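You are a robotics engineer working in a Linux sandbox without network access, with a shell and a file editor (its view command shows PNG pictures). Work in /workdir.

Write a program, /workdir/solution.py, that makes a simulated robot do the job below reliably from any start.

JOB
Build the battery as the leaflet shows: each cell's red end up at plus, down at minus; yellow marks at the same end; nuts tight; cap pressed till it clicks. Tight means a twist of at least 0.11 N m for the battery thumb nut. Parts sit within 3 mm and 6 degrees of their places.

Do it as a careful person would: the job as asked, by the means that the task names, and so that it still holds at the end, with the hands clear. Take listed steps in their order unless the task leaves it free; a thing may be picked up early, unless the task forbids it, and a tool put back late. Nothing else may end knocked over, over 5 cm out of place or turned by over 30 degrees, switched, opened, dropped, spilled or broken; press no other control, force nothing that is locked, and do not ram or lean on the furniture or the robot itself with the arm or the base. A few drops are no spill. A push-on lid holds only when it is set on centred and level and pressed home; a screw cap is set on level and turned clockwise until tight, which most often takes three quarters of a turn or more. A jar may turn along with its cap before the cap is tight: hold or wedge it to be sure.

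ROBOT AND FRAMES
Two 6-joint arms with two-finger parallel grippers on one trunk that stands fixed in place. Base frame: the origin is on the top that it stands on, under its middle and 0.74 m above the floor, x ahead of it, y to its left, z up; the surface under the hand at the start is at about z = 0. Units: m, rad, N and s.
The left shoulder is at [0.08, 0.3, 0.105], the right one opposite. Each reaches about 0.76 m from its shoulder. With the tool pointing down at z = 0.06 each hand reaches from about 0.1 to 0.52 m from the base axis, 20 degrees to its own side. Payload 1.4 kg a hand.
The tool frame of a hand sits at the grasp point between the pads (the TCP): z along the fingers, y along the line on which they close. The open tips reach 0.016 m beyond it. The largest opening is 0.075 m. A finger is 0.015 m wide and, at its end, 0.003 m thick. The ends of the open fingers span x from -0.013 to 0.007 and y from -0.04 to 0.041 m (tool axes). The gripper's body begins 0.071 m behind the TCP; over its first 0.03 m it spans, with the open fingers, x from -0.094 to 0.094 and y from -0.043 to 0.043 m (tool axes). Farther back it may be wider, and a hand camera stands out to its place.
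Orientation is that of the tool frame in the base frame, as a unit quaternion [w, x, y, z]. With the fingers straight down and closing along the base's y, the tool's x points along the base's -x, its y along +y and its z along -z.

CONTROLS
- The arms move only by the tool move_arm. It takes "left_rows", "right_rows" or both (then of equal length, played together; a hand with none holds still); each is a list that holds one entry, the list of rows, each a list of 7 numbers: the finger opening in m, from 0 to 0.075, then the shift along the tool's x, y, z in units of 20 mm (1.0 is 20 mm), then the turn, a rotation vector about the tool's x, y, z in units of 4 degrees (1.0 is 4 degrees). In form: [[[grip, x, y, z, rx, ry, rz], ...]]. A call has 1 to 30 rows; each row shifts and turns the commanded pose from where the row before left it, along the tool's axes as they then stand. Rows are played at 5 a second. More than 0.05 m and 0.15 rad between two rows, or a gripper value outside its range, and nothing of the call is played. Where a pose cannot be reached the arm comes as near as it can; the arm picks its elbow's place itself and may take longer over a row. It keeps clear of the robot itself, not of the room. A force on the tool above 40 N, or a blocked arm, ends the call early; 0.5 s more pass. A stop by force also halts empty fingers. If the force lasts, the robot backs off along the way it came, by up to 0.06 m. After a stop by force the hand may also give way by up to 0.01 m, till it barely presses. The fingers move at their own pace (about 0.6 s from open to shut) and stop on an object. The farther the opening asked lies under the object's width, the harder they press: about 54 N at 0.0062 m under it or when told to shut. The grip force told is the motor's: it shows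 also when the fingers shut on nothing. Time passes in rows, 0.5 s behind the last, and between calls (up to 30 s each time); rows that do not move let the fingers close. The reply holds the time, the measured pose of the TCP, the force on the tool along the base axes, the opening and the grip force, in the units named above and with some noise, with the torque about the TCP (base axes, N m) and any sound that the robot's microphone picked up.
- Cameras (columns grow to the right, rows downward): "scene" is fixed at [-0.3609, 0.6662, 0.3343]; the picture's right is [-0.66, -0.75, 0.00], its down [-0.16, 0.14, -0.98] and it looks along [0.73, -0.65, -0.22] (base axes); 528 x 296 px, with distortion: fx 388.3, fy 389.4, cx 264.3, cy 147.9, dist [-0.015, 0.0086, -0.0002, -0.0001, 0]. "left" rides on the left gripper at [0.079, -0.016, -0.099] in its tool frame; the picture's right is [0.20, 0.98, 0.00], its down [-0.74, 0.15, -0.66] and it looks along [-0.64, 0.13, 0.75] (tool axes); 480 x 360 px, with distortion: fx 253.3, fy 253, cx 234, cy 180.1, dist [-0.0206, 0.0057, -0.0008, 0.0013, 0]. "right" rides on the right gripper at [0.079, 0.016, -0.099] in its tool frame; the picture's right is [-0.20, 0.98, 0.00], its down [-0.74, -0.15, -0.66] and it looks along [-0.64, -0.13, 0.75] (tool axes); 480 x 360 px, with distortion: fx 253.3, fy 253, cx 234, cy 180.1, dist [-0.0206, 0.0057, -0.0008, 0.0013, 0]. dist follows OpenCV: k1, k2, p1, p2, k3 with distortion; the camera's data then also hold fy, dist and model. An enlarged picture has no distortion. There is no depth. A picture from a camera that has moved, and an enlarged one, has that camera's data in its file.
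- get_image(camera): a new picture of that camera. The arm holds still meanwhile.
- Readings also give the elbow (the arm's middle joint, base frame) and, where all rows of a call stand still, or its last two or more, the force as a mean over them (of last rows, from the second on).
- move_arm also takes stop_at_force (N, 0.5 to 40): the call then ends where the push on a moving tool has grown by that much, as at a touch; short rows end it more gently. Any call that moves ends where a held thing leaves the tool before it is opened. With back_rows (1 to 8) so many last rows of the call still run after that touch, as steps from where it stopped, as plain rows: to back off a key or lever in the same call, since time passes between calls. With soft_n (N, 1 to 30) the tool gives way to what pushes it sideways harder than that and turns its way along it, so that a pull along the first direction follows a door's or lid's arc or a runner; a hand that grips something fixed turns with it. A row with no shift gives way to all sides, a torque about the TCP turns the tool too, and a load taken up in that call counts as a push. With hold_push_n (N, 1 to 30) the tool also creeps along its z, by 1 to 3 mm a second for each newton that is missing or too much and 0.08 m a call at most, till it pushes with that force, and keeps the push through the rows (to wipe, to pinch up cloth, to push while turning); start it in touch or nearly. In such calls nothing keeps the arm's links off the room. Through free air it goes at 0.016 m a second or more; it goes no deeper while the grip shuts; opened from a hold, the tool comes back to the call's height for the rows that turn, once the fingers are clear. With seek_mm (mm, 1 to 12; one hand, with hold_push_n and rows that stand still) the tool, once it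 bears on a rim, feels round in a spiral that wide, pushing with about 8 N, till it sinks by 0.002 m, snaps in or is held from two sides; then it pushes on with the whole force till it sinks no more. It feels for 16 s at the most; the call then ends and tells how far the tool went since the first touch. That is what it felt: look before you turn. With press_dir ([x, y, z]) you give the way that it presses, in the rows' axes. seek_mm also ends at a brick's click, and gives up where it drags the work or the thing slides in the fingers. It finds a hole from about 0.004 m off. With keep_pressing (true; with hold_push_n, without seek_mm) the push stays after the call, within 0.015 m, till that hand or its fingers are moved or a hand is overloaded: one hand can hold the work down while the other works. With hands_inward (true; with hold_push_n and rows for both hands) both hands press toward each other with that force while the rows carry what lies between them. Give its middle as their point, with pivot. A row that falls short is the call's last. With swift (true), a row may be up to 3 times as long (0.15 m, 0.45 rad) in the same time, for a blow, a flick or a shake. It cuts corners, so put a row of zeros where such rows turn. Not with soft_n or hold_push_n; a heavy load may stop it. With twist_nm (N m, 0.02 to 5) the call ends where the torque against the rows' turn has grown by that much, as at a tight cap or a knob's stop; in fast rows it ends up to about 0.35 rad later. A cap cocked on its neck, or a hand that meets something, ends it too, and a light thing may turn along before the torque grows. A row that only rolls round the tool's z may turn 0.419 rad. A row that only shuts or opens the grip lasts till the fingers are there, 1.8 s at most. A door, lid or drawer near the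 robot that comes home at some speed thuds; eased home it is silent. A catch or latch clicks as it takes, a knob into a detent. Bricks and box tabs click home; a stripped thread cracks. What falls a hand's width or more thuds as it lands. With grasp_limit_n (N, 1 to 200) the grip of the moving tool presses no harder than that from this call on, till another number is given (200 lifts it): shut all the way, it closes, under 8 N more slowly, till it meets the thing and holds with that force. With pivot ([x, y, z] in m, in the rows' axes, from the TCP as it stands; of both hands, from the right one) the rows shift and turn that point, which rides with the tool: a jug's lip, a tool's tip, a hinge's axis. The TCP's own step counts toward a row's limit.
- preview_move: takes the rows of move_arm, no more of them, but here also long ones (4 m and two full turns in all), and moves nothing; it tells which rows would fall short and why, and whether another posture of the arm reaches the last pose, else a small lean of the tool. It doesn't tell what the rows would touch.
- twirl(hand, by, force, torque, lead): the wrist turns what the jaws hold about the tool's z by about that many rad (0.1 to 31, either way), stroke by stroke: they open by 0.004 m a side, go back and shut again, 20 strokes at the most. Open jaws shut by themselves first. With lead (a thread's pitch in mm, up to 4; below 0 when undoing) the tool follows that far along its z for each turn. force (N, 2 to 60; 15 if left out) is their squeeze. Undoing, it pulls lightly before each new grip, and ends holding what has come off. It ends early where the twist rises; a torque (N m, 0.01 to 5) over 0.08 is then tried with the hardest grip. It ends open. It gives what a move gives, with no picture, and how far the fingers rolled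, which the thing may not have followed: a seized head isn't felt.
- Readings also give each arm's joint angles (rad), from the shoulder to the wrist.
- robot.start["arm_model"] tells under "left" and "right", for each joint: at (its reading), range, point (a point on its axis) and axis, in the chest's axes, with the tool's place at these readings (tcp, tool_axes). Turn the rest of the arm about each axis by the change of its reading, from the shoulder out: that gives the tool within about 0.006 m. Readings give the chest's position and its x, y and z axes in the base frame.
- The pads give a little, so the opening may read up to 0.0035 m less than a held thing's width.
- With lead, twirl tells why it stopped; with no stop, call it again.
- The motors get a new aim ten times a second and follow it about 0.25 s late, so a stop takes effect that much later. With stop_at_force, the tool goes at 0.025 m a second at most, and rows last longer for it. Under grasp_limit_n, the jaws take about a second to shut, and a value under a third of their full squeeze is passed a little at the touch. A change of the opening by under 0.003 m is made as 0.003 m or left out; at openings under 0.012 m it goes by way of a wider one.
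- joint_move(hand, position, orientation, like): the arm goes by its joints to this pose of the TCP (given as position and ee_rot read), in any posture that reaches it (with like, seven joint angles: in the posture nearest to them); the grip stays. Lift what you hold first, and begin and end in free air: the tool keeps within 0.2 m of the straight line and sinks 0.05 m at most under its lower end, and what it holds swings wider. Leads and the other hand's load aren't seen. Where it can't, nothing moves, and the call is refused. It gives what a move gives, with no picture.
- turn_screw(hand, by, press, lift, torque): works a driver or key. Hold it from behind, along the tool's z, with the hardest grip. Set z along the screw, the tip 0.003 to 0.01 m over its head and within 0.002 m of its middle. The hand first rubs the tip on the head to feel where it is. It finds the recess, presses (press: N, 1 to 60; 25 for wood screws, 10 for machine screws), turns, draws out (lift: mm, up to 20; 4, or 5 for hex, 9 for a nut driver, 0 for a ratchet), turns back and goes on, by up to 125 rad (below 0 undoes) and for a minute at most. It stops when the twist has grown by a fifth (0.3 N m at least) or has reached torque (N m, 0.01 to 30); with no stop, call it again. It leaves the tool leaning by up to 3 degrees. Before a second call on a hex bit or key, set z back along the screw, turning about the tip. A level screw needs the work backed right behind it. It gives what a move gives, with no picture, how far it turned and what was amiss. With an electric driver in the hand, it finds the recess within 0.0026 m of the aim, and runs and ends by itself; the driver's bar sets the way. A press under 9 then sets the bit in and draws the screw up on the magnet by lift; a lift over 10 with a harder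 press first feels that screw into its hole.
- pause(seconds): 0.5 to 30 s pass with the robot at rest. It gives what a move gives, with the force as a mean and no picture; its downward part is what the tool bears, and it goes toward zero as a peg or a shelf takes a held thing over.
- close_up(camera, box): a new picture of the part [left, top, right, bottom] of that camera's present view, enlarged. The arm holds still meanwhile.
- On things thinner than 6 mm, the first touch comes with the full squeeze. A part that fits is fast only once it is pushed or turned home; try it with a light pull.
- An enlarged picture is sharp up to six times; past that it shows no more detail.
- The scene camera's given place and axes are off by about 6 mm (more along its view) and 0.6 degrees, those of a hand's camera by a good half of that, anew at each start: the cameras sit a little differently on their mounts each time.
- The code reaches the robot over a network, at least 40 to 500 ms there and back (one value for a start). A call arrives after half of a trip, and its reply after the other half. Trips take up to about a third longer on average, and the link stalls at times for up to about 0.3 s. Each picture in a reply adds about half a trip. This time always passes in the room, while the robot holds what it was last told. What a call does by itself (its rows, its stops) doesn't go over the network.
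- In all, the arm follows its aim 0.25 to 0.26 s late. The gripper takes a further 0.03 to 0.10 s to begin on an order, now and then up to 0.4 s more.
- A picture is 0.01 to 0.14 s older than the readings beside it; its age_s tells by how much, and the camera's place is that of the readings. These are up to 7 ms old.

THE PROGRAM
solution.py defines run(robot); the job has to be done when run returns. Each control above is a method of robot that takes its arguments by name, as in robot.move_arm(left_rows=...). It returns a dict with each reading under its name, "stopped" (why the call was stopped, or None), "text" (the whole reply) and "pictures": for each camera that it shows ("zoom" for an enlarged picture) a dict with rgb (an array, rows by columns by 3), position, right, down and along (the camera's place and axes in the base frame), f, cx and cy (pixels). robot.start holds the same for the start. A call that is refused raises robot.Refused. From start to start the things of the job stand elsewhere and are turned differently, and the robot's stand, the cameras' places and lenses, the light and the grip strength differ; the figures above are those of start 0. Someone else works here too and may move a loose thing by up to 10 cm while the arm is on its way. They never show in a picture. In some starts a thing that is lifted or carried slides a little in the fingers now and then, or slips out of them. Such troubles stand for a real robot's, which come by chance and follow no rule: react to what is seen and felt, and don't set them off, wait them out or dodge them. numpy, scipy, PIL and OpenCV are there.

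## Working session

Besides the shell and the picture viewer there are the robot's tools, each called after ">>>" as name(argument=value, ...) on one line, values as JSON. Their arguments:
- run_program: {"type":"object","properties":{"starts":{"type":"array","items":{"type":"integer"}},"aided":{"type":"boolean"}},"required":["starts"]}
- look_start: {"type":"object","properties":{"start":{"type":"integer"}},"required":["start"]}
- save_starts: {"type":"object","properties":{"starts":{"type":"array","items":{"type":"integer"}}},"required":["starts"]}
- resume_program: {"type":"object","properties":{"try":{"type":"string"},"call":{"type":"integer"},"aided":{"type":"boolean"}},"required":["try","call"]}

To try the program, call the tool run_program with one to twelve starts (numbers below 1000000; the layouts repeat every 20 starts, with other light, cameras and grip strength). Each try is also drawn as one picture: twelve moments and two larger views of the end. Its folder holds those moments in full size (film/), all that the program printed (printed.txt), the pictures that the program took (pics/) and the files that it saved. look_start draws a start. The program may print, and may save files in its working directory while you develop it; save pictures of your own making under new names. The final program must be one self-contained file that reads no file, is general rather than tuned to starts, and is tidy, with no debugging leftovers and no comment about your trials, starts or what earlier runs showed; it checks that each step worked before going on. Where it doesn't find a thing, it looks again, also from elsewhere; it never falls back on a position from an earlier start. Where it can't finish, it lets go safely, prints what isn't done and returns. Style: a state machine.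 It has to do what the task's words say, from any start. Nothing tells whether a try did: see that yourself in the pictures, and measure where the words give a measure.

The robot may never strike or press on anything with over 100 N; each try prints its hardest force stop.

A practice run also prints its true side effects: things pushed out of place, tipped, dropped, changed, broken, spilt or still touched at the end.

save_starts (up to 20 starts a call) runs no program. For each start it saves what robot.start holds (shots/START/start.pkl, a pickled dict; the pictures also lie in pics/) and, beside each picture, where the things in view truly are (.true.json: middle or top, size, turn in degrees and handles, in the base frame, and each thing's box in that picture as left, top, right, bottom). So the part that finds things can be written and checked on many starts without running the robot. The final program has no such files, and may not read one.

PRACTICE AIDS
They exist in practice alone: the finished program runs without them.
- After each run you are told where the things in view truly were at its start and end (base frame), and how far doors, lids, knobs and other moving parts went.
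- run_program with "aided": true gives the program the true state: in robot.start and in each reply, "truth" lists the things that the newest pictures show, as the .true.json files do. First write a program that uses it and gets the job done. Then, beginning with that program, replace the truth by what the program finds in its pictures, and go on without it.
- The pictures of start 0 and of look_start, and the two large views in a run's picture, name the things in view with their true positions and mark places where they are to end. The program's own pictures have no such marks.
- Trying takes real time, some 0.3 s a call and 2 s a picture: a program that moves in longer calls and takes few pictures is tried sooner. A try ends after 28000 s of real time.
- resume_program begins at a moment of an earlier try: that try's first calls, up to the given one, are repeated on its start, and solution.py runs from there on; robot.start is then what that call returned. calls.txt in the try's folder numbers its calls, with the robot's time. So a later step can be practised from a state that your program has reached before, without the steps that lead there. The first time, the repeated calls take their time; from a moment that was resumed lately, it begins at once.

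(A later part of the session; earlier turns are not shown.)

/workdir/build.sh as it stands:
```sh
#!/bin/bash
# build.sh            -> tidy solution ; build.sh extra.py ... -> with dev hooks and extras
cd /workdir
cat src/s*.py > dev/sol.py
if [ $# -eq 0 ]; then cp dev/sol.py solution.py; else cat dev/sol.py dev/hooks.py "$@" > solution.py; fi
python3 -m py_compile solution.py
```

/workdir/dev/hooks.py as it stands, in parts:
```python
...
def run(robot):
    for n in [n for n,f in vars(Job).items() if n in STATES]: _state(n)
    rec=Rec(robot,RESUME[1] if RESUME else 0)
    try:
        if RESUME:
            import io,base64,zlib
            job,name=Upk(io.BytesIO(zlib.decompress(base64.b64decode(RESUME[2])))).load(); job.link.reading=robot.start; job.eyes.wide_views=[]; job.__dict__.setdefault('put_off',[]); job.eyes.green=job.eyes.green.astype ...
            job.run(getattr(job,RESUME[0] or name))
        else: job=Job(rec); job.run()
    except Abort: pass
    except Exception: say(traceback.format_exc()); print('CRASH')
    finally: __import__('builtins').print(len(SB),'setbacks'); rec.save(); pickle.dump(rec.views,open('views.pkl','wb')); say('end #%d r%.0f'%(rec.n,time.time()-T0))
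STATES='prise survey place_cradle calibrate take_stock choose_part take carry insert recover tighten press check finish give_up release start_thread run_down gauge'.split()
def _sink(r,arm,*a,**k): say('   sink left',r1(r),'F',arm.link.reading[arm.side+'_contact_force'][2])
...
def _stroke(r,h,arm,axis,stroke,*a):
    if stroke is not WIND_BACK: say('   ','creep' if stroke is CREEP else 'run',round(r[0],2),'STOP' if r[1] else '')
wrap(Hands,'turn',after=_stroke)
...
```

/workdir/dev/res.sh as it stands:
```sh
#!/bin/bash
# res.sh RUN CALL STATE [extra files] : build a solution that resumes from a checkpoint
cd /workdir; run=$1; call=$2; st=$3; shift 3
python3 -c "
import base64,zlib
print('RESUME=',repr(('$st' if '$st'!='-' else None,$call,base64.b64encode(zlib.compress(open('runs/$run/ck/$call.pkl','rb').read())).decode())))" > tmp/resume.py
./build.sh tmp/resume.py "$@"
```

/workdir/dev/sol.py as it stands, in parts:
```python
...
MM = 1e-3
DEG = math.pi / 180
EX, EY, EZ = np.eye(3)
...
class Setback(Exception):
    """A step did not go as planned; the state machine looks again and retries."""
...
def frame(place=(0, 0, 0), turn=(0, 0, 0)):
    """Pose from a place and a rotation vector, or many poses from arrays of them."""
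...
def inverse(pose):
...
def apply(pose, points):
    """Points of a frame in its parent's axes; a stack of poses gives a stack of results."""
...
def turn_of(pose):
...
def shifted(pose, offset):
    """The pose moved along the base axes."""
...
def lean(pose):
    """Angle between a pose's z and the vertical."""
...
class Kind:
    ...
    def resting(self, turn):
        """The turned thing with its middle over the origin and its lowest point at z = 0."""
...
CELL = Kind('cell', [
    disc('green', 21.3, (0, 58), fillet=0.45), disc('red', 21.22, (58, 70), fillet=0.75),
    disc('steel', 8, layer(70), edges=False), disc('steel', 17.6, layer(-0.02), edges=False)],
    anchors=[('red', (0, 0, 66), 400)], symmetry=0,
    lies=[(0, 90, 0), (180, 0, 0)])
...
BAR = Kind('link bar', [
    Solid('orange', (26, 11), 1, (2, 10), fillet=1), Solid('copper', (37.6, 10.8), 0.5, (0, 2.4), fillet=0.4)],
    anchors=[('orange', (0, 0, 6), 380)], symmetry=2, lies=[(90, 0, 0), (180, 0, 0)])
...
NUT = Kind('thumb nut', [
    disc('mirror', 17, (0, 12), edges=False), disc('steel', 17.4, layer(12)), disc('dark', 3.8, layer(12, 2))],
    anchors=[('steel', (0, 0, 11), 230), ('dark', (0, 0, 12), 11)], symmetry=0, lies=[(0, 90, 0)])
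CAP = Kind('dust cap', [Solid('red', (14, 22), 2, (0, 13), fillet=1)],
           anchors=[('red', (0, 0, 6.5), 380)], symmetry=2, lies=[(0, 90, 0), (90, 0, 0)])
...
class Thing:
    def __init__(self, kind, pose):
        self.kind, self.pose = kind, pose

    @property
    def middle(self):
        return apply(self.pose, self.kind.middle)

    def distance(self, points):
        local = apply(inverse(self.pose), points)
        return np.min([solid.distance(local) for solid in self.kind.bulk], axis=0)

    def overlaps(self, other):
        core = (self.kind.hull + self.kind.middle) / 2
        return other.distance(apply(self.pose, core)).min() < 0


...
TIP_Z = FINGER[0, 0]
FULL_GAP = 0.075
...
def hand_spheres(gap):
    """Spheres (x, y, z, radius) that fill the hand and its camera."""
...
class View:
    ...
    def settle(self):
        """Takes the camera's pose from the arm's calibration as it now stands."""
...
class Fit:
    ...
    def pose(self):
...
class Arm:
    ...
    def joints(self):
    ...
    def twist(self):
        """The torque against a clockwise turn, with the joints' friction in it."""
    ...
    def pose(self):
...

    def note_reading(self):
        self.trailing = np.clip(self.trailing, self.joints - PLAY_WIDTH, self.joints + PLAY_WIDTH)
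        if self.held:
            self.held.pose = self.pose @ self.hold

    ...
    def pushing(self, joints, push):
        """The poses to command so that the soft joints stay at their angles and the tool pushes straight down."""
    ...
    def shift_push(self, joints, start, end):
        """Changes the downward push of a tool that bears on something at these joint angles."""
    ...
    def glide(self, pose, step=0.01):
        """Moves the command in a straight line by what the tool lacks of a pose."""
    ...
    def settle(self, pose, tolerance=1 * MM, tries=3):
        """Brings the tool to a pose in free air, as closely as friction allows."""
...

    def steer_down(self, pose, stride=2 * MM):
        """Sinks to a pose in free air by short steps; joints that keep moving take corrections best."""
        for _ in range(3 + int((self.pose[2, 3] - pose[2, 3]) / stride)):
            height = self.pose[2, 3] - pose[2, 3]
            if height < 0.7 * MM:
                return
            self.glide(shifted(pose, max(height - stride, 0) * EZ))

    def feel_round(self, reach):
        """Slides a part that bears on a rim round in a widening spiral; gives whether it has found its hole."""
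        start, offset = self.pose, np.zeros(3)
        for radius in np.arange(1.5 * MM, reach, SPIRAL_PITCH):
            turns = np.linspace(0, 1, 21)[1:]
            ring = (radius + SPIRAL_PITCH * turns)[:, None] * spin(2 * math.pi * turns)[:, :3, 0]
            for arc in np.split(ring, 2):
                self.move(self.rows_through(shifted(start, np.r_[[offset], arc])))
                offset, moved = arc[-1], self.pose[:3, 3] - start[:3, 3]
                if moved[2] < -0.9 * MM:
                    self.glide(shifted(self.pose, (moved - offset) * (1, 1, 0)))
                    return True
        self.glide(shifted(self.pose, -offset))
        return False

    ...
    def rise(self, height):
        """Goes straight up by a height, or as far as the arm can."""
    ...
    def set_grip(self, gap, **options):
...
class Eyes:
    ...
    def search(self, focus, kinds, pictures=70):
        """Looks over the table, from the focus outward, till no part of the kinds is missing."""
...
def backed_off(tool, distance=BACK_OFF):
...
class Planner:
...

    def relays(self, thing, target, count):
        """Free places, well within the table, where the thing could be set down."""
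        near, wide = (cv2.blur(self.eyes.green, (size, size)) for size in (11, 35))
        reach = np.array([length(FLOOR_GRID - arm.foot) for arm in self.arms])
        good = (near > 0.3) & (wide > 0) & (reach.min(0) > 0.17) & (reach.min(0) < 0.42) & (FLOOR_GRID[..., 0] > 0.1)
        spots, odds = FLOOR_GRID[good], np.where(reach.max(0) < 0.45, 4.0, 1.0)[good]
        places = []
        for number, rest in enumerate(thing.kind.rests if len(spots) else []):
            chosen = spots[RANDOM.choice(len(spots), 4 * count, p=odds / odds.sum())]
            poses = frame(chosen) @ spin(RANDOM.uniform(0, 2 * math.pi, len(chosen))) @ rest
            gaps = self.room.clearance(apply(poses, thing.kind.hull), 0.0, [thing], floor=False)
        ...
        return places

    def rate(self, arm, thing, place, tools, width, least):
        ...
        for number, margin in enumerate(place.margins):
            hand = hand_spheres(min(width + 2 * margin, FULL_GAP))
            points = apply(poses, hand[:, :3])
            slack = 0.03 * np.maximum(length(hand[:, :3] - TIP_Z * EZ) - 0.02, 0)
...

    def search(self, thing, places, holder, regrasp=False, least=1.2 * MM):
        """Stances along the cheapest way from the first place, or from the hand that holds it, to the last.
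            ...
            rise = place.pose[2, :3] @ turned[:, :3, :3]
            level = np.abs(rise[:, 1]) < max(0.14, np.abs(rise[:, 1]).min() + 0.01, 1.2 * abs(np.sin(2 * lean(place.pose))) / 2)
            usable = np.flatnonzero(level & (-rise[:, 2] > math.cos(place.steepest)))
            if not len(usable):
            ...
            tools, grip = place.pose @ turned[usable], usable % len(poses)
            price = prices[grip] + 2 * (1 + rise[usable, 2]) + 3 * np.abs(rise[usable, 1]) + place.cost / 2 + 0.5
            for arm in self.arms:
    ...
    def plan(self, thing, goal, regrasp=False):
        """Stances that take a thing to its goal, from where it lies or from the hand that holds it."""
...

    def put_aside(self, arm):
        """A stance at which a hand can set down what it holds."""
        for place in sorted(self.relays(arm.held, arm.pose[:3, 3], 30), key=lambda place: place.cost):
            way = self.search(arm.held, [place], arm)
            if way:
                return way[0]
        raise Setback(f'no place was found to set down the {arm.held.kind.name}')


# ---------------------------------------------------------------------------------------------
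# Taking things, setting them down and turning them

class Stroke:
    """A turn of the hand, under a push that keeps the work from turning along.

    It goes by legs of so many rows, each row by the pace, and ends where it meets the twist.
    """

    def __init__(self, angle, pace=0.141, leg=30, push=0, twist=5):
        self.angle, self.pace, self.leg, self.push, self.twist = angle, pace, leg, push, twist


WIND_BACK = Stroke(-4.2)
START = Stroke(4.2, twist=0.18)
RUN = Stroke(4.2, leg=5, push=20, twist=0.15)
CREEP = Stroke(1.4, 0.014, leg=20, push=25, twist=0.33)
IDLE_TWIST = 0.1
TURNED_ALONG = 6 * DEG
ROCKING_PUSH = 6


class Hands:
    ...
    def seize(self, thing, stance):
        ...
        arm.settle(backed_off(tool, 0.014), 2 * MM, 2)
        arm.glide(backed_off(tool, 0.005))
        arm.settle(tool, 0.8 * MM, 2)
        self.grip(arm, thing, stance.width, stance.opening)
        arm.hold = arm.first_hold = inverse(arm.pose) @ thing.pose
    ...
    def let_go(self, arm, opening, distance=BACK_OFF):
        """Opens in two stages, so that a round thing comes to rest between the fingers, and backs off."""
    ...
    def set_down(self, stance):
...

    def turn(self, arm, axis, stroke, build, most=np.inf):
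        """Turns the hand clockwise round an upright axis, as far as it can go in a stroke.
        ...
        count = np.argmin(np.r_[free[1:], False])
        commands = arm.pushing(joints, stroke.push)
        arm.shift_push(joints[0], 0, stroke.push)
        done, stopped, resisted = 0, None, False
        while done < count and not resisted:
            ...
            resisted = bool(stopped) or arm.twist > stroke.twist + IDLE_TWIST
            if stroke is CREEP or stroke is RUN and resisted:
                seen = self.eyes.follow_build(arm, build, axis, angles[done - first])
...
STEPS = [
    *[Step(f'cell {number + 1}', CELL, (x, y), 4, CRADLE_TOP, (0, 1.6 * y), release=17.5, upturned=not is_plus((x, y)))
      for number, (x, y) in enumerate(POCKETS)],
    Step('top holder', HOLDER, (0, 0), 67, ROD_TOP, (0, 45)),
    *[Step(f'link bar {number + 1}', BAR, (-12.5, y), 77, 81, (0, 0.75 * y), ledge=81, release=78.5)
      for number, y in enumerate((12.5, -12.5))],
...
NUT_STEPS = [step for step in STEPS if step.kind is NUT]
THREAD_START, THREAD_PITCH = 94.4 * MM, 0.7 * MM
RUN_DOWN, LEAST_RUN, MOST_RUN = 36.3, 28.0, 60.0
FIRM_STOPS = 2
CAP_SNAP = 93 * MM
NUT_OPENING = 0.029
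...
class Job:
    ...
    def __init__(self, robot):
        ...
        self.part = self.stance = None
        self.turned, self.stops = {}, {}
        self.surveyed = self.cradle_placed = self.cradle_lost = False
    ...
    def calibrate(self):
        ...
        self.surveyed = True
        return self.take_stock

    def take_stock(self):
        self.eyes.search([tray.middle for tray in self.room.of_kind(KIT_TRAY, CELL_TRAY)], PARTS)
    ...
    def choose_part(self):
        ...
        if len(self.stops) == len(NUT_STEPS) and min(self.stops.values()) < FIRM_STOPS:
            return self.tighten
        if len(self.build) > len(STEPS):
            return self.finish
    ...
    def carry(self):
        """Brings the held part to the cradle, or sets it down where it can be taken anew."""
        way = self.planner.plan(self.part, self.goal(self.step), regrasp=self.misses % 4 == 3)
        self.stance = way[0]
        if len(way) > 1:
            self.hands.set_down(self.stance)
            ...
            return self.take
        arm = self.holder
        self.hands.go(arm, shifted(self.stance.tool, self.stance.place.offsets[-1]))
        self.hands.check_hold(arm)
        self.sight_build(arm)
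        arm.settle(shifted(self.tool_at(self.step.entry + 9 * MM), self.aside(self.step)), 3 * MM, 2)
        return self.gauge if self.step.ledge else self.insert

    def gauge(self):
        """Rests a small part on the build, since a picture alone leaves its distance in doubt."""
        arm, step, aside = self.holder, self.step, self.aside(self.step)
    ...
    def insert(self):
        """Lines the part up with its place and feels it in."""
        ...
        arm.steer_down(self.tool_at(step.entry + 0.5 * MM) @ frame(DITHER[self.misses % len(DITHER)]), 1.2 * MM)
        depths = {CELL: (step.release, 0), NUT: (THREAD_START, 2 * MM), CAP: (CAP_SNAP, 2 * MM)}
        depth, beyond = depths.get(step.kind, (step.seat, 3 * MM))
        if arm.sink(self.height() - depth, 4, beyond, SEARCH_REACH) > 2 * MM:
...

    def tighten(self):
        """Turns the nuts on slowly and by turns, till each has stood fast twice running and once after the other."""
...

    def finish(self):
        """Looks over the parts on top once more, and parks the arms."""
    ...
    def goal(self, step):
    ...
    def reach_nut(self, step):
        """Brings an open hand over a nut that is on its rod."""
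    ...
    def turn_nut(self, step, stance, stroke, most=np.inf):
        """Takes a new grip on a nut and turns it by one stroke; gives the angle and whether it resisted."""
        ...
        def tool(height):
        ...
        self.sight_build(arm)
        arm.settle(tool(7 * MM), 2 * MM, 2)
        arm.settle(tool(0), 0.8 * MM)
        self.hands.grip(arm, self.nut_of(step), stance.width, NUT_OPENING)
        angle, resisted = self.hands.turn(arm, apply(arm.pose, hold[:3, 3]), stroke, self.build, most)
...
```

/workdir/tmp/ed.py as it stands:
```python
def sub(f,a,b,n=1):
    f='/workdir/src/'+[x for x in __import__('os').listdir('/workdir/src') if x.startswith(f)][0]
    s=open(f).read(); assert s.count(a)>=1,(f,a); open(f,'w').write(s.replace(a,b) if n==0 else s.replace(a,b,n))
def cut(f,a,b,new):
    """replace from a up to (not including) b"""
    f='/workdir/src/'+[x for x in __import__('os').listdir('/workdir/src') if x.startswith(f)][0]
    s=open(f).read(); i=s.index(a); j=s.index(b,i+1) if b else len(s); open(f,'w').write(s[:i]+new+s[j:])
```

View /workdir/tmp/a.png

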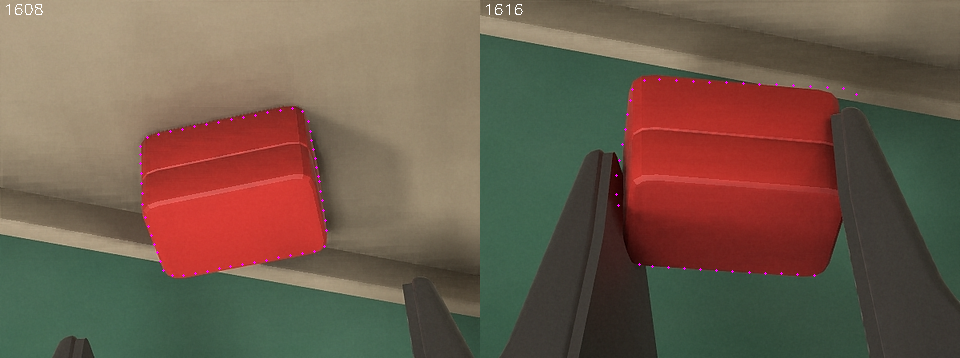

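```bash
cd /workdir && cat > tmp/e.py <<'E'
import sys; sys.path.insert(0,'/workdir/tmp')
from ed import *
# --- arm
cut('s4',"    def steer_down(","    def feel_round(",'''    def steer(self, pose, stride=2 * MM, way=-EZ):
        """Goes on to a pose in free air by short steps; joints that keep moving take corrections best."""
        for _ in range(3 + int((pose - self.pose)[:3, 3] @ way / stride)):
            left = (pose - self.pose)[:3, 3] @ way
            if left < 0.7 * MM:
                return
            self.glide(shifted(pose, -max(left - stride, 0) * way))

''')
sub('s8','steer_down','steer',0)
sub('s4','''    def note_reading(self):''','''    @property
    def holds_askew(self):
        """Whether the fingers close at a slant to the faces of what they hold."""
        x, y, z = np.abs(self.hold[1, :3])
        return max(max(x, y) if self.held.kind.symmetry else math.hypot(x, y), z) < math.cos(6 * DEG)

    def note_reading(self):''')
# --- planner
sub('s6','''    def relays(self, thing, target, count):
        """Free places, well within the table, where the thing could be set down."""''','''    def relays(self, thing, target, count, rests=None):
        """Free places, well within the table, where the thing could be set down."""''')
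sub('s6',"enumerate(thing.kind.rests if len(spots) else [])","enumerate((rests or thing.kind.rests) if len(spots) else [])")
sub('s6','''            hand = hand_spheres(min(width + 2 * margin, FULL_GAP))
''','''            closing = np.vstack([hand_spheres(width + share * margin) for share in (0.4, 1.2)])
            hand = np.r_[hand_spheres(min(width + 2 * margin, FULL_GAP)), closing[closing[:, 2] > 7 * MM]]
''')
sub('s6','''            level = np.abs(rise[:, 1]) < max(0.14, np.abs(rise[:, 1]).min() + 0.01, 1.2 * abs(np.sin(2 * lean(place.pose))) / 2)
''','''            slant = np.abs(rise[:, 1])
            level = slant < max(0.14, slant.min() + 0.01, 0.6 * abs(math.sin(2 * lean(place.pose))))
            level |= (slant < 0.4) & (np.arange(len(turned)) % len(poses) == len(grips.poses))
''')
sub('s6',"3 * np.abs(rise[usable, 1])","3 * slant[usable]")
cut('s6',"    def put_aside(",None,'''    def put_aside(self, arm):
        """A stance at which a hand can set down what it holds: on a face, or else as it hangs."""
        thing = arm.held
        for rests in (thing.kind.rests, [thing.kind.resting(frame(turn=turn_of(thing.pose)))]):
            for place in sorted(self.relays(thing, arm.pose[:3, 3], 30, rests), key=lambda place: place.cost):
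                way = self.search(thing, [place], arm)
                if way:
                    return way[0]
        raise Setback(f'no place was found to set down the {thing.kind.name}')


''')
# --- hands
cut('s7',"class Stroke:","IDLE_TWIST",'''class Stroke:
    """A turn of the hand, under a push that keeps the work from turning along.

    It goes by legs of so many rows, each row by the pace, and ends where it meets the twist.
    The fingers take the nut higher than is usual by the rise.
    """

    def __init__(self, angle, pace=0.141, leg=30, push=0, twist=5, rise=0.0):
        self.angle, self.pace, self.leg, self.push, self.twist, self.rise = angle, pace, leg, push, twist, rise


WIND_BACK = Stroke(-4.2)
START = Stroke(4.2, twist=0.18)
RUN = Stroke(4.2, leg=5, push=20, twist=0.15)
BED = Stroke(2.2, 0.05, leg=7, push=30, twist=0.25, rise=-2 * MM)
CREEP = Stroke(1.4, 0.014, leg=12, push=25, twist=0.3, rise=3 * MM)
''')
sub('s7','''        arm.glide(backed_off(tool, 0.005))
        arm.settle(tool, 0.8 * MM, 2)
''','''        arm.glide(backed_off(tool, 0.007))
        arm.steer(tool, 2.5 * MM, tool[:3, 2])
''')
sub('s7','''        commands = arm.pushing(joints, stroke.push)
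        arm.shift_push(joints[0], 0, stroke.push)
''','''        if not count and stroke is not WIND_BACK:
            raise Setback(f'the {arm.side} arm has no room to turn')
        commands = arm.pushing(joints, stroke.push)
        if stroke is BED:
            self.slide_down(arm, joints[0], stroke.push)
        else:
            arm.shift_push(joints[0], 0, stroke.push)
''')
sub('s7',"if stroke is CREEP or stroke is RUN and resisted:","if stroke in (BED, CREEP) or stroke is RUN and resisted:")
sub('s7','''    def turn(self, arm, axis''','''    def slide_down(self, arm, joints, push):
        """Pushes with a slack grip, so that the fingers slide down a nut and their tips bear on what is under it."""
        try:
            arm.set_grip(0, grasp_limit_n=SLACK_GRIP)
            arm.shift_push(joints, 0, push)
        finally:
            arm.set_grip(0, grasp_limit_n=FULL_GRIP)

    def turn(self, arm, axis''')
sub('s7',"ROCKING_PUSH = 6\n","ROCKING_PUSH = 6\nSLACK_GRIP, FULL_GRIP = 3, 200\n")
# --- job
sub('s8',"RUN_DOWN, LEAST_RUN, MOST_RUN = 36.3, 28.0, 60.0","LEAST_RUN, RUN_DOWN, BED_DOWN, MOST_RUN = 28.0, 36.3, 40.3, 60.0")
sub('s8',"self.turned, self.stops = {}, {}","self.turned, self.stops, self.bedded = {}, {}, set()")
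sub('s8',"            return self.tighten\n        if len(self.build) > len(STEPS)","            return self.tighten if len(self.bedded) == len(NUT_STEPS) else self.bed_down\n        if len(self.build) > len(STEPS)")
sub('s8','''        way = self.planner.plan(self.part, self.goal(self.step), regrasp=self.misses % 4 == 3)
        self.stance = way[0]
''','''        arm = self.holder
        try:
            way = self.planner.plan(self.part, self.goal(self.step), regrasp=self.misses % 4 == 3 or arm.holds_askew)
        except Setback:
            self.hands.set_down(self.planner.put_aside(arm))
            self.room.things.remove(self.part)
            raise
        self.stance = way[0]
''')
sub('s8','''            return self.take
        arm = self.holder
''','''            return self.take
''')
sub('s8','''        depths = {CELL: (step.release, 0), NUT: (THREAD_START, 2 * MM), CAP: (CAP_SNAP, 2 * MM)}
''','''        fingers_land = step.entry - apply(inverse(arm.hold), TIP_Z * EZ)[2]
        depths = {CELL: (step.release, 0), BAR: (np.clip(fingers_land + 0.5 * MM, step.seat, step.release), 3 * MM),
                  NUT: (THREAD_START, 2 * MM), CAP: (CAP_SNAP, 2 * MM)}
''')
cut('s8',"    def tighten(self):","    def finish(self):",'''    def bed_down(self):
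        """Turns the nuts on by turns while the fingertips press the cover down, so that no play is left under it."""
        step = min((step for step in NUT_STEPS if step not in self.bedded), key=self.turned.get)
        stance = self.reach_nut(step)
        if self.turn_nut(step, stance, BED)[1] or self.turned[step] > BED_DOWN:
            self.bedded.add(step)
        self.hands.let_go(stance.arm, NUT_OPENING, 0.02)
        return self.choose_part

    def tighten(self):
        """Twists the nuts slowly and by turns, with the fingertips clear of the cover, till each stands fast twice."""
        step = min(self.stops, key=self.stops.get)
        if self.turned[step] > MOST_RUN:
            return self.give_up
        stance = self.reach_nut(step)
        resisted = self.turn_nut(step, stance, CREEP)[1]
        stops = self.stops.pop(step)
        self.stops[step] = stops + 1 if resisted else 0
        self.hands.let_go(stance.arm, NUT_OPENING, 0.02)
        return self.choose_part

''')
sub('s8','''        arm.settle(tool(7 * MM), 2 * MM, 2)
        arm.settle(tool(0), 0.8 * MM)
''','''        arm.settle(tool(8 * MM), 2 * MM, 2)
        arm.settle(tool(stroke.rise), 0.8 * MM)
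''')
E
python3 tmp/e.py && sed -i "s/run_down gauge'/run_down bed_down gauge'/; s/'creep' if stroke is CREEP else 'run'/'creep' if stroke is CREEP else 'bed' if stroke is BED else 'run'/; s/job.__dict__.setdefault('put_off',\[\]);/job.__dict__.setdefault('put_off',[]); job.__dict__.setdefault('bedded',set());/" dev/hooks.py && ./build.sh /dev/null && cat tmp/g2.py | head -50
```

```text
"""g2.py LAYOUTS : plans every step offline on the true layout"""
import sys; sys.path.insert(0,'/workdir/tmp')
from g1 import *
for n in map(int,sys.argv[1:]):
    link,room,eyes=layout(n); J=Job.__new__(Job); J.link,J.arms,J.room,J.eyes=link,link.arms,room,eyes; J.planner=Planner(room,eyes); J.build=room.of_kind(CRADLE)[:1]; J.turned={}; s=f'{n}: '; T=0
    for a in link.arms: link.reading=dict(link.reading); j=np.array(link.reading[a.side+'_joint angles']); j[JOINTS]=a.home; link.reading[a.side+'_joint angles']=j
    for step in STEPS:
        loose=[t for t in room.of_kind(step.kind) if t not in J.build]; up=step.base[:3,2]
        if not loose: s+='- '; J.build.append(Thing(step.kind,step.place(J.cradle,step.seat))); room.things.append(J.build[-1]); continue
        t=min(loose,key=lambda thing: length(thing.middle-J.cradle.middle)-thing.pose[:3,2]@up); t0=time.time()
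        try: w=J.planner.plan(t,J.goal(step)); s+='%s%d '%(w[-1].arm.side[0],len(w)//2)
        except Setback: s+='NONE(%s) '%step.name
        T+=time.time()-t0; t.pose=step.place(J.cradle,step.seat); J.build.append(t)
        if step.kind is NUT:
            try:
                st=J.planner.stance_to_turn(t); an=np.arange(-30,31)*.14; jj,rm,_=st.arm.solve(turned_about(t.middle,an)@st.tool); ok=(rm>JOINT_MARGIN)&(room.arm_clearance(st.arm,jj,J.build)[0]>.004).all(1)
                s+='[%s%.1f] '%(st.arm.side[0],.14*(np.argmin(np.r_[ok[30:],False])+np.argmin(np.r_[ok[30::-1],False])-2))
            except Setback: s+='NOTURN '
    print(s,'%.0fs'%T,flush=True)
```

```bash
cd /workdir && (python3 tmp/g2.py $(seq 0 19) > tmp/g2.out 2>&1 &) ; grep -m2 -B1 "^tighten" runs/048_start65/dev.txt; c=$(grep -m1 "^tighten" runs/048_start65/dev.txt | sed 's/.*#\([0-9]*\).*/\1/'); echo $c; dev/res.sh 048_start65 $c choose_part
```

```text
choose_part #1288 t2087 r1508 dust cap
tighten #1288 t2087 r1508 
--
choose_part #1313 t2140 r1577 dust cap
tighten #1313 t2140 r1577 
1288
```

>>> resume_program(try="048_start65", call=1288, aided=true)

```text
start 65: the program ran to its end; ended at 2768 s after 395 calls; force stops 0; side effects: none; picture: runs/059_start65/film.png
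truly, at the start (base frame, m): cell cradle middle [0.295, 0.123, 0.048], turned -22.0 degrees; round cell middle [0.238, 0.408, 0.039], turned 106.0 degrees; round cell middle [0.348, 0.384, 0.039], turned 123.0 degrees; round cell middle [0.242, 0.343, 0.039], turned 129.0 degrees; round cell middle [0.332, 0.345, 0.039], turned -90.0 degrees; round cell middle [0.248, 0.298, 0.039], turned -112.0 degrees; round cell middle [0.332, 0.288, 0.039], turned -90.0 degrees; link bar middle [0.268, -0.198, 0.009], turned -90.0 degrees; top holder middle [0.272, -0.08, 0.011], turned -90.0 degrees; terminal block middle [0.322, -0.178, 0.015], turned -90.0 degrees; battery cover middle [0.362, -0.08, 0.009], turned -90.0 degrees; battery thumb nut middle [0.38, -0.178, 0.01], turned -90.0 degrees; battery thumb nut middle [0.419, -0.265, 0.008], turned 15.0 degrees; dust cap middle [0.382, -0.229, 0.011], turned 81.0 degrees; cell tray middle [0.294, 0.345, 0.01], turned -90.0 degrees; battery leaflet middle [0.558, 0.165, 0.133], turned -96.0 degrees
truly, at the end (base frame, m): cell cradle middle [0.297, 0.074, 0.048], turned -64.0 degrees; round cell middle [0.319, 0.057, 0.039], turned 38.0 degrees; round cell middle [0.274, 0.09, 0.039], turned 128.0 degrees; round cell middle [0.297, 0.102, 0.039], turned 9.0 degrees; round cell middle [0.308, 0.079, 0.039], turned -124.0 degrees; top holder middle [0.297, 0.074, 0.074], turned -63.0 degrees; battery cover middle [0.297, 0.074, 0.086], turned -63.0 degrees; battery thumb nut middle [0.32, 0.027, 0.096], turned -23.0 degrees; battery thumb nut middle [0.274, 0.12, 0.096], turned -13.0 degrees; dust cap middle [0.307, 0.055, 0.098], turned 117.0 degrees; cell tray middle [0.294, 0.345, 0.01], turned -90.0 degrees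; battery kit tray middle [0.304, -0.13, 0.005], turned -90.0 degrees; battery leaflet middle [0.558, 0.165, 0.133], turned -96.0 degrees
The battery is built.
1 setbacks
```

```bash
cd /workdir; cat tmp/g2.out | tail -50; ls runs | tail -5; wc -l src/*
```

```text
0: l1 l3 l3 l1 l3 l1 l1 l1 l1 l2 l2 l2 [l4.1] l2 [l4.2] l1  16s
1: l1 l3 l3 l1 l3 l1 l1 l2 l2 l2 l2 l2 [l4.1] l2 [l4.2] l2  17s
2: l1 l3 l3 l1 l3 l1 l2 l1 - l1 l2 l2 [l4.2] l2 [l4.2] l2  23s
3: l1 l3 l3 l1 l3 l1 l1 l2 l2 l2 l2 l1 [l4.2] l2 [l4.2] l2  16s
4: l1 l3 l3 l1 l3 l1 l1 l2 l2 l2 l2 l2 [l4.2] l2 [l4.1] l2  13s
5: l1 l3 l3 l1 l3 l1 l1 l2 l2 l2 l2 l2 [l4.2] l2 [l4.2] l2  18s
6: l1 l3 l3 l1 l3 l1 l1 l1 l2 l1 l1 l2 [l4.2] l2 [l4.3] l2  17s
7: l1 l3 l3 l1 l3 l1 l2 - - l2 l2 l2 [l4.2] - NONE(dust cap)  25s
8: l1 l4 l3 l1 l3 l1 l2 l2 - l2 l2 l2 [l4.3] l2 [l4.2] l1  17s
9: l1 l2 l3 l1 l3 l1 l2 l2 - l2 l2 l2 [l4.2] - l2  20s
10: l1 l2 l3 l1 l3 l1 l2 l2 - NONE(terminal block) l2 l2 [l1.1] l2 [l4.1] l2  28s
11: l1 l3 l3 l1 l3 l1 l1 l2 - - l2 l2 [l4.2] l2 [l4.2] l2  31s
12: l1 l3 l3 l1 l3 l1 l2 l2 l2 l2 l2 l2 [l4.2] l2 [l4.1] l2  16s
13: l1 l3 l3 l1 l3 l1 l2 - - l2 l2 l2 [l4.2] l2 [l4.2] l2  17s
14: l1 l4 l4 l1 l3 - l2 l2 l2 l2 l2 l2 [l4.3] l2 [l4.2] l2  28s
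15: l1 l4 l4 l1 l3 l1 l2 l2 l2 l2 l2 l2 [l4.2] - l2  31s
16: r1 r3 r3 r1 r3 r1 r2 r1 r1 r2 r2 r2 [r4.2] r2 [r4.2] r1  34s
17: l1 l4 l3 l1 l3 l1 l1 l1 l2 l1 l1 l2 [l4.2] l2 [l4.2] l2  30s
18: r1 r3 r3 r1 r3 r1 r1 r1 r1 r2 r2 r2 [r4.1] r2 [r4.2] r1  15s
19: l1 l3 l3 l1 l3 l1 l2 l1 l1 l2 l1 l2 [l4.2] l1 [l4.1] l2  19s
055_start65
056_start1
057_start1
058_start1
059_start65
   114 src/s1_geom.py
   287 src/s2_shapes.py
   322 src/s3_vision.py
   353 src/s4_arm.py
   500 src/s5_room.py
   241 src/s6_plan.py
   181 src/s7_hands.py
   428 src/s8_job.py
  2426 total
```

```bash
cd /workdir; grep -v refit runs/059_start65/dev.txt | cut -c1-200 | tail -120; python3 tmp/n1.py 059_start65 | tail -60
```

```text
choose_part #1288 t2087 r848 dust cap
bed_down #1288 t2087 r848 
   #1297 move_arm {'grasp_limit_n': 3} {}
   #1299 move_arm {'grasp_limit_n': 200} {}
    bed 1.37 STOP
choose_part #1312 t2132 r893 dust cap
bed_down #1312 t2132 r893 
   #1323 move_arm {'grasp_limit_n': 3} {}
   #1325 move_arm {'grasp_limit_n': 200} {'stopped': 'stopped in row 1 (left hand): the held thing left the tool; the commanded pose is now the measured one', 'stopped in row 1 (left hand)': 'the held
    bed 0.68 STOP
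choose_part #1334 t2165 r924 dust cap
tighten #1334 t2165 r924 
  !! Setback: the cradle is no longer where it was.
recover #1340 t2171 r927 
choose_part #1349 t2188 r934 dust cap
tighten #1349 t2188 r934 
    creep 1.38 
choose_part #1383 t2254 r986 dust cap
tighten #1383 t2254 r986 
    creep 1.39 
choose_part #1415 t2311 r1039 dust cap
tighten #1415 t2311 r1039 
    creep 0.76 STOP
choose_part #1440 t2359 r1072 dust cap
tighten #1440 t2359 r1072 
    creep 1.39 
choose_part #1475 t2425 r1127 dust cap
tighten #1475 t2425 r1127 
    creep 1.37 
choose_part #1509 t2494 r1190 dust cap
tighten #1509 t2494 r1190 
    creep 1.38 
choose_part #1544 t2564 r1260 dust cap
tighten #1544 t2564 r1260 
    creep 0.31 STOP
choose_part #1562 t2597 r1282 dust cap
tighten #1562 t2597 r1282 
    creep 0.1 STOP
choose_part #1579 t2622 r1296 dust cap
tighten #1579 t2622 r1296 
    creep 0.1 STOP
choose_part #1597 t2648 r1311 dust cap
take #1597 t2648 r1311 
   plan dust cap r0(38,-23) r0(17,4) l0(17,4) l0(30,5)
   #1611 hold cap 0.87 n23 [-0.3, -0.0, -0.5] [0.3, -0.4, 0.0] 
carry #1611 t2669 r1318 
   plan dust cap r0(17,4) l0(17,4) l0(30,5)
   #1614 hold cap 0.87 n23 [-0.3, -0.1, -0.5] [0.2, -0.4, -0.0] 
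   sink left -1.3 F 5.1
take #1625 t2692 r1327 
   plan dust cap l0(17,4) l0(30,5)
   #1639 hold cap 0.88 n24 [-0.4, -0.2, -0.2] [-0.2, -0.1, -0.1] 
carry #1639 t2714 r1334 
   plan dust cap l0(30,5)
   #1642 hold cap 0.88 n24 [-0.5, -0.2, -0.2] [-0.2, -0.0, -0.0] 
gauge #1644 t2721 r1337 
   sink left -0.8 F 5.9
   #1650 hold cap 0.88 n24 [-0.4, -0.3, -0.2] [-0.1, -0.0, -0.0] 
   gauge -0.7 F 5.9
insert #1653 t2731 r1344 
   spiral True 1 [-1.0, 0.9, -4.7, 0.3]
   sink left -0.7 F 1.5
press #1667 t2749 r1354 
   #1668 move_arm {} {'heard': 'snap'}
release #1669 t2751 r1356 
check #1672 t2756 r1358 
choose_part #1674 t2756 r1359 
finish #1674 t2756 r1359 
  !! The battery is built.
end #1683 r1364
nut 1 1293:97/0 1301:96/13 1303:96/32 1305:96/52 1307:96/70 1317:96/71 1327:96/70 1329:97/71 1340:96/73 1362:96/74 1364:96/83 1366:96/90 1368:96/100 1370:96/109 1372:96/118 1374:96/127 1376:96/136 1378:96/140 1428:96/146 1430:96/149 1436:96/151 1460:96/150 1468:96/151 1480:96/150 1494:96/151 1496:96/150 1500:96/151 1502:96/150 1535:96/151 1537:96/150 1549:96/151 1555:96/150 1574:97/150 1584:96/150
nut 2 1293:97/0 1301:97/-1 1303:97/0 1307:97/-1 1327:97/19 1329:97/20 1366:97/19 1388:97/20 1394:97/30 1396:96/40 1398:96/49 1400:96/60 1402:96/69 1404:96/79 1406:96/88 1408:96/98 1410:96/101 1420:96/102 1428:96/101 1454:96/111 1456:96/120 1458:96/130 1460:96/139 1462:96/148 1464:96/158 1466:96/167 1468:96/177 1470:96/180 1480:96/179 1488:96/184 1492:96/185 1494:96/193 1496:96/201 1498:96/210 1500:96/220 1502:96/228 1504:96/231 1514:96/232 1523:96/238 1525:96/245 1527:96/248 1529:96/249 1533:96/256 1535:96/264 1537:96/272 1539:96/275 1549:96/276 1555:96/282 1557:96/289 1567:96/290
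```

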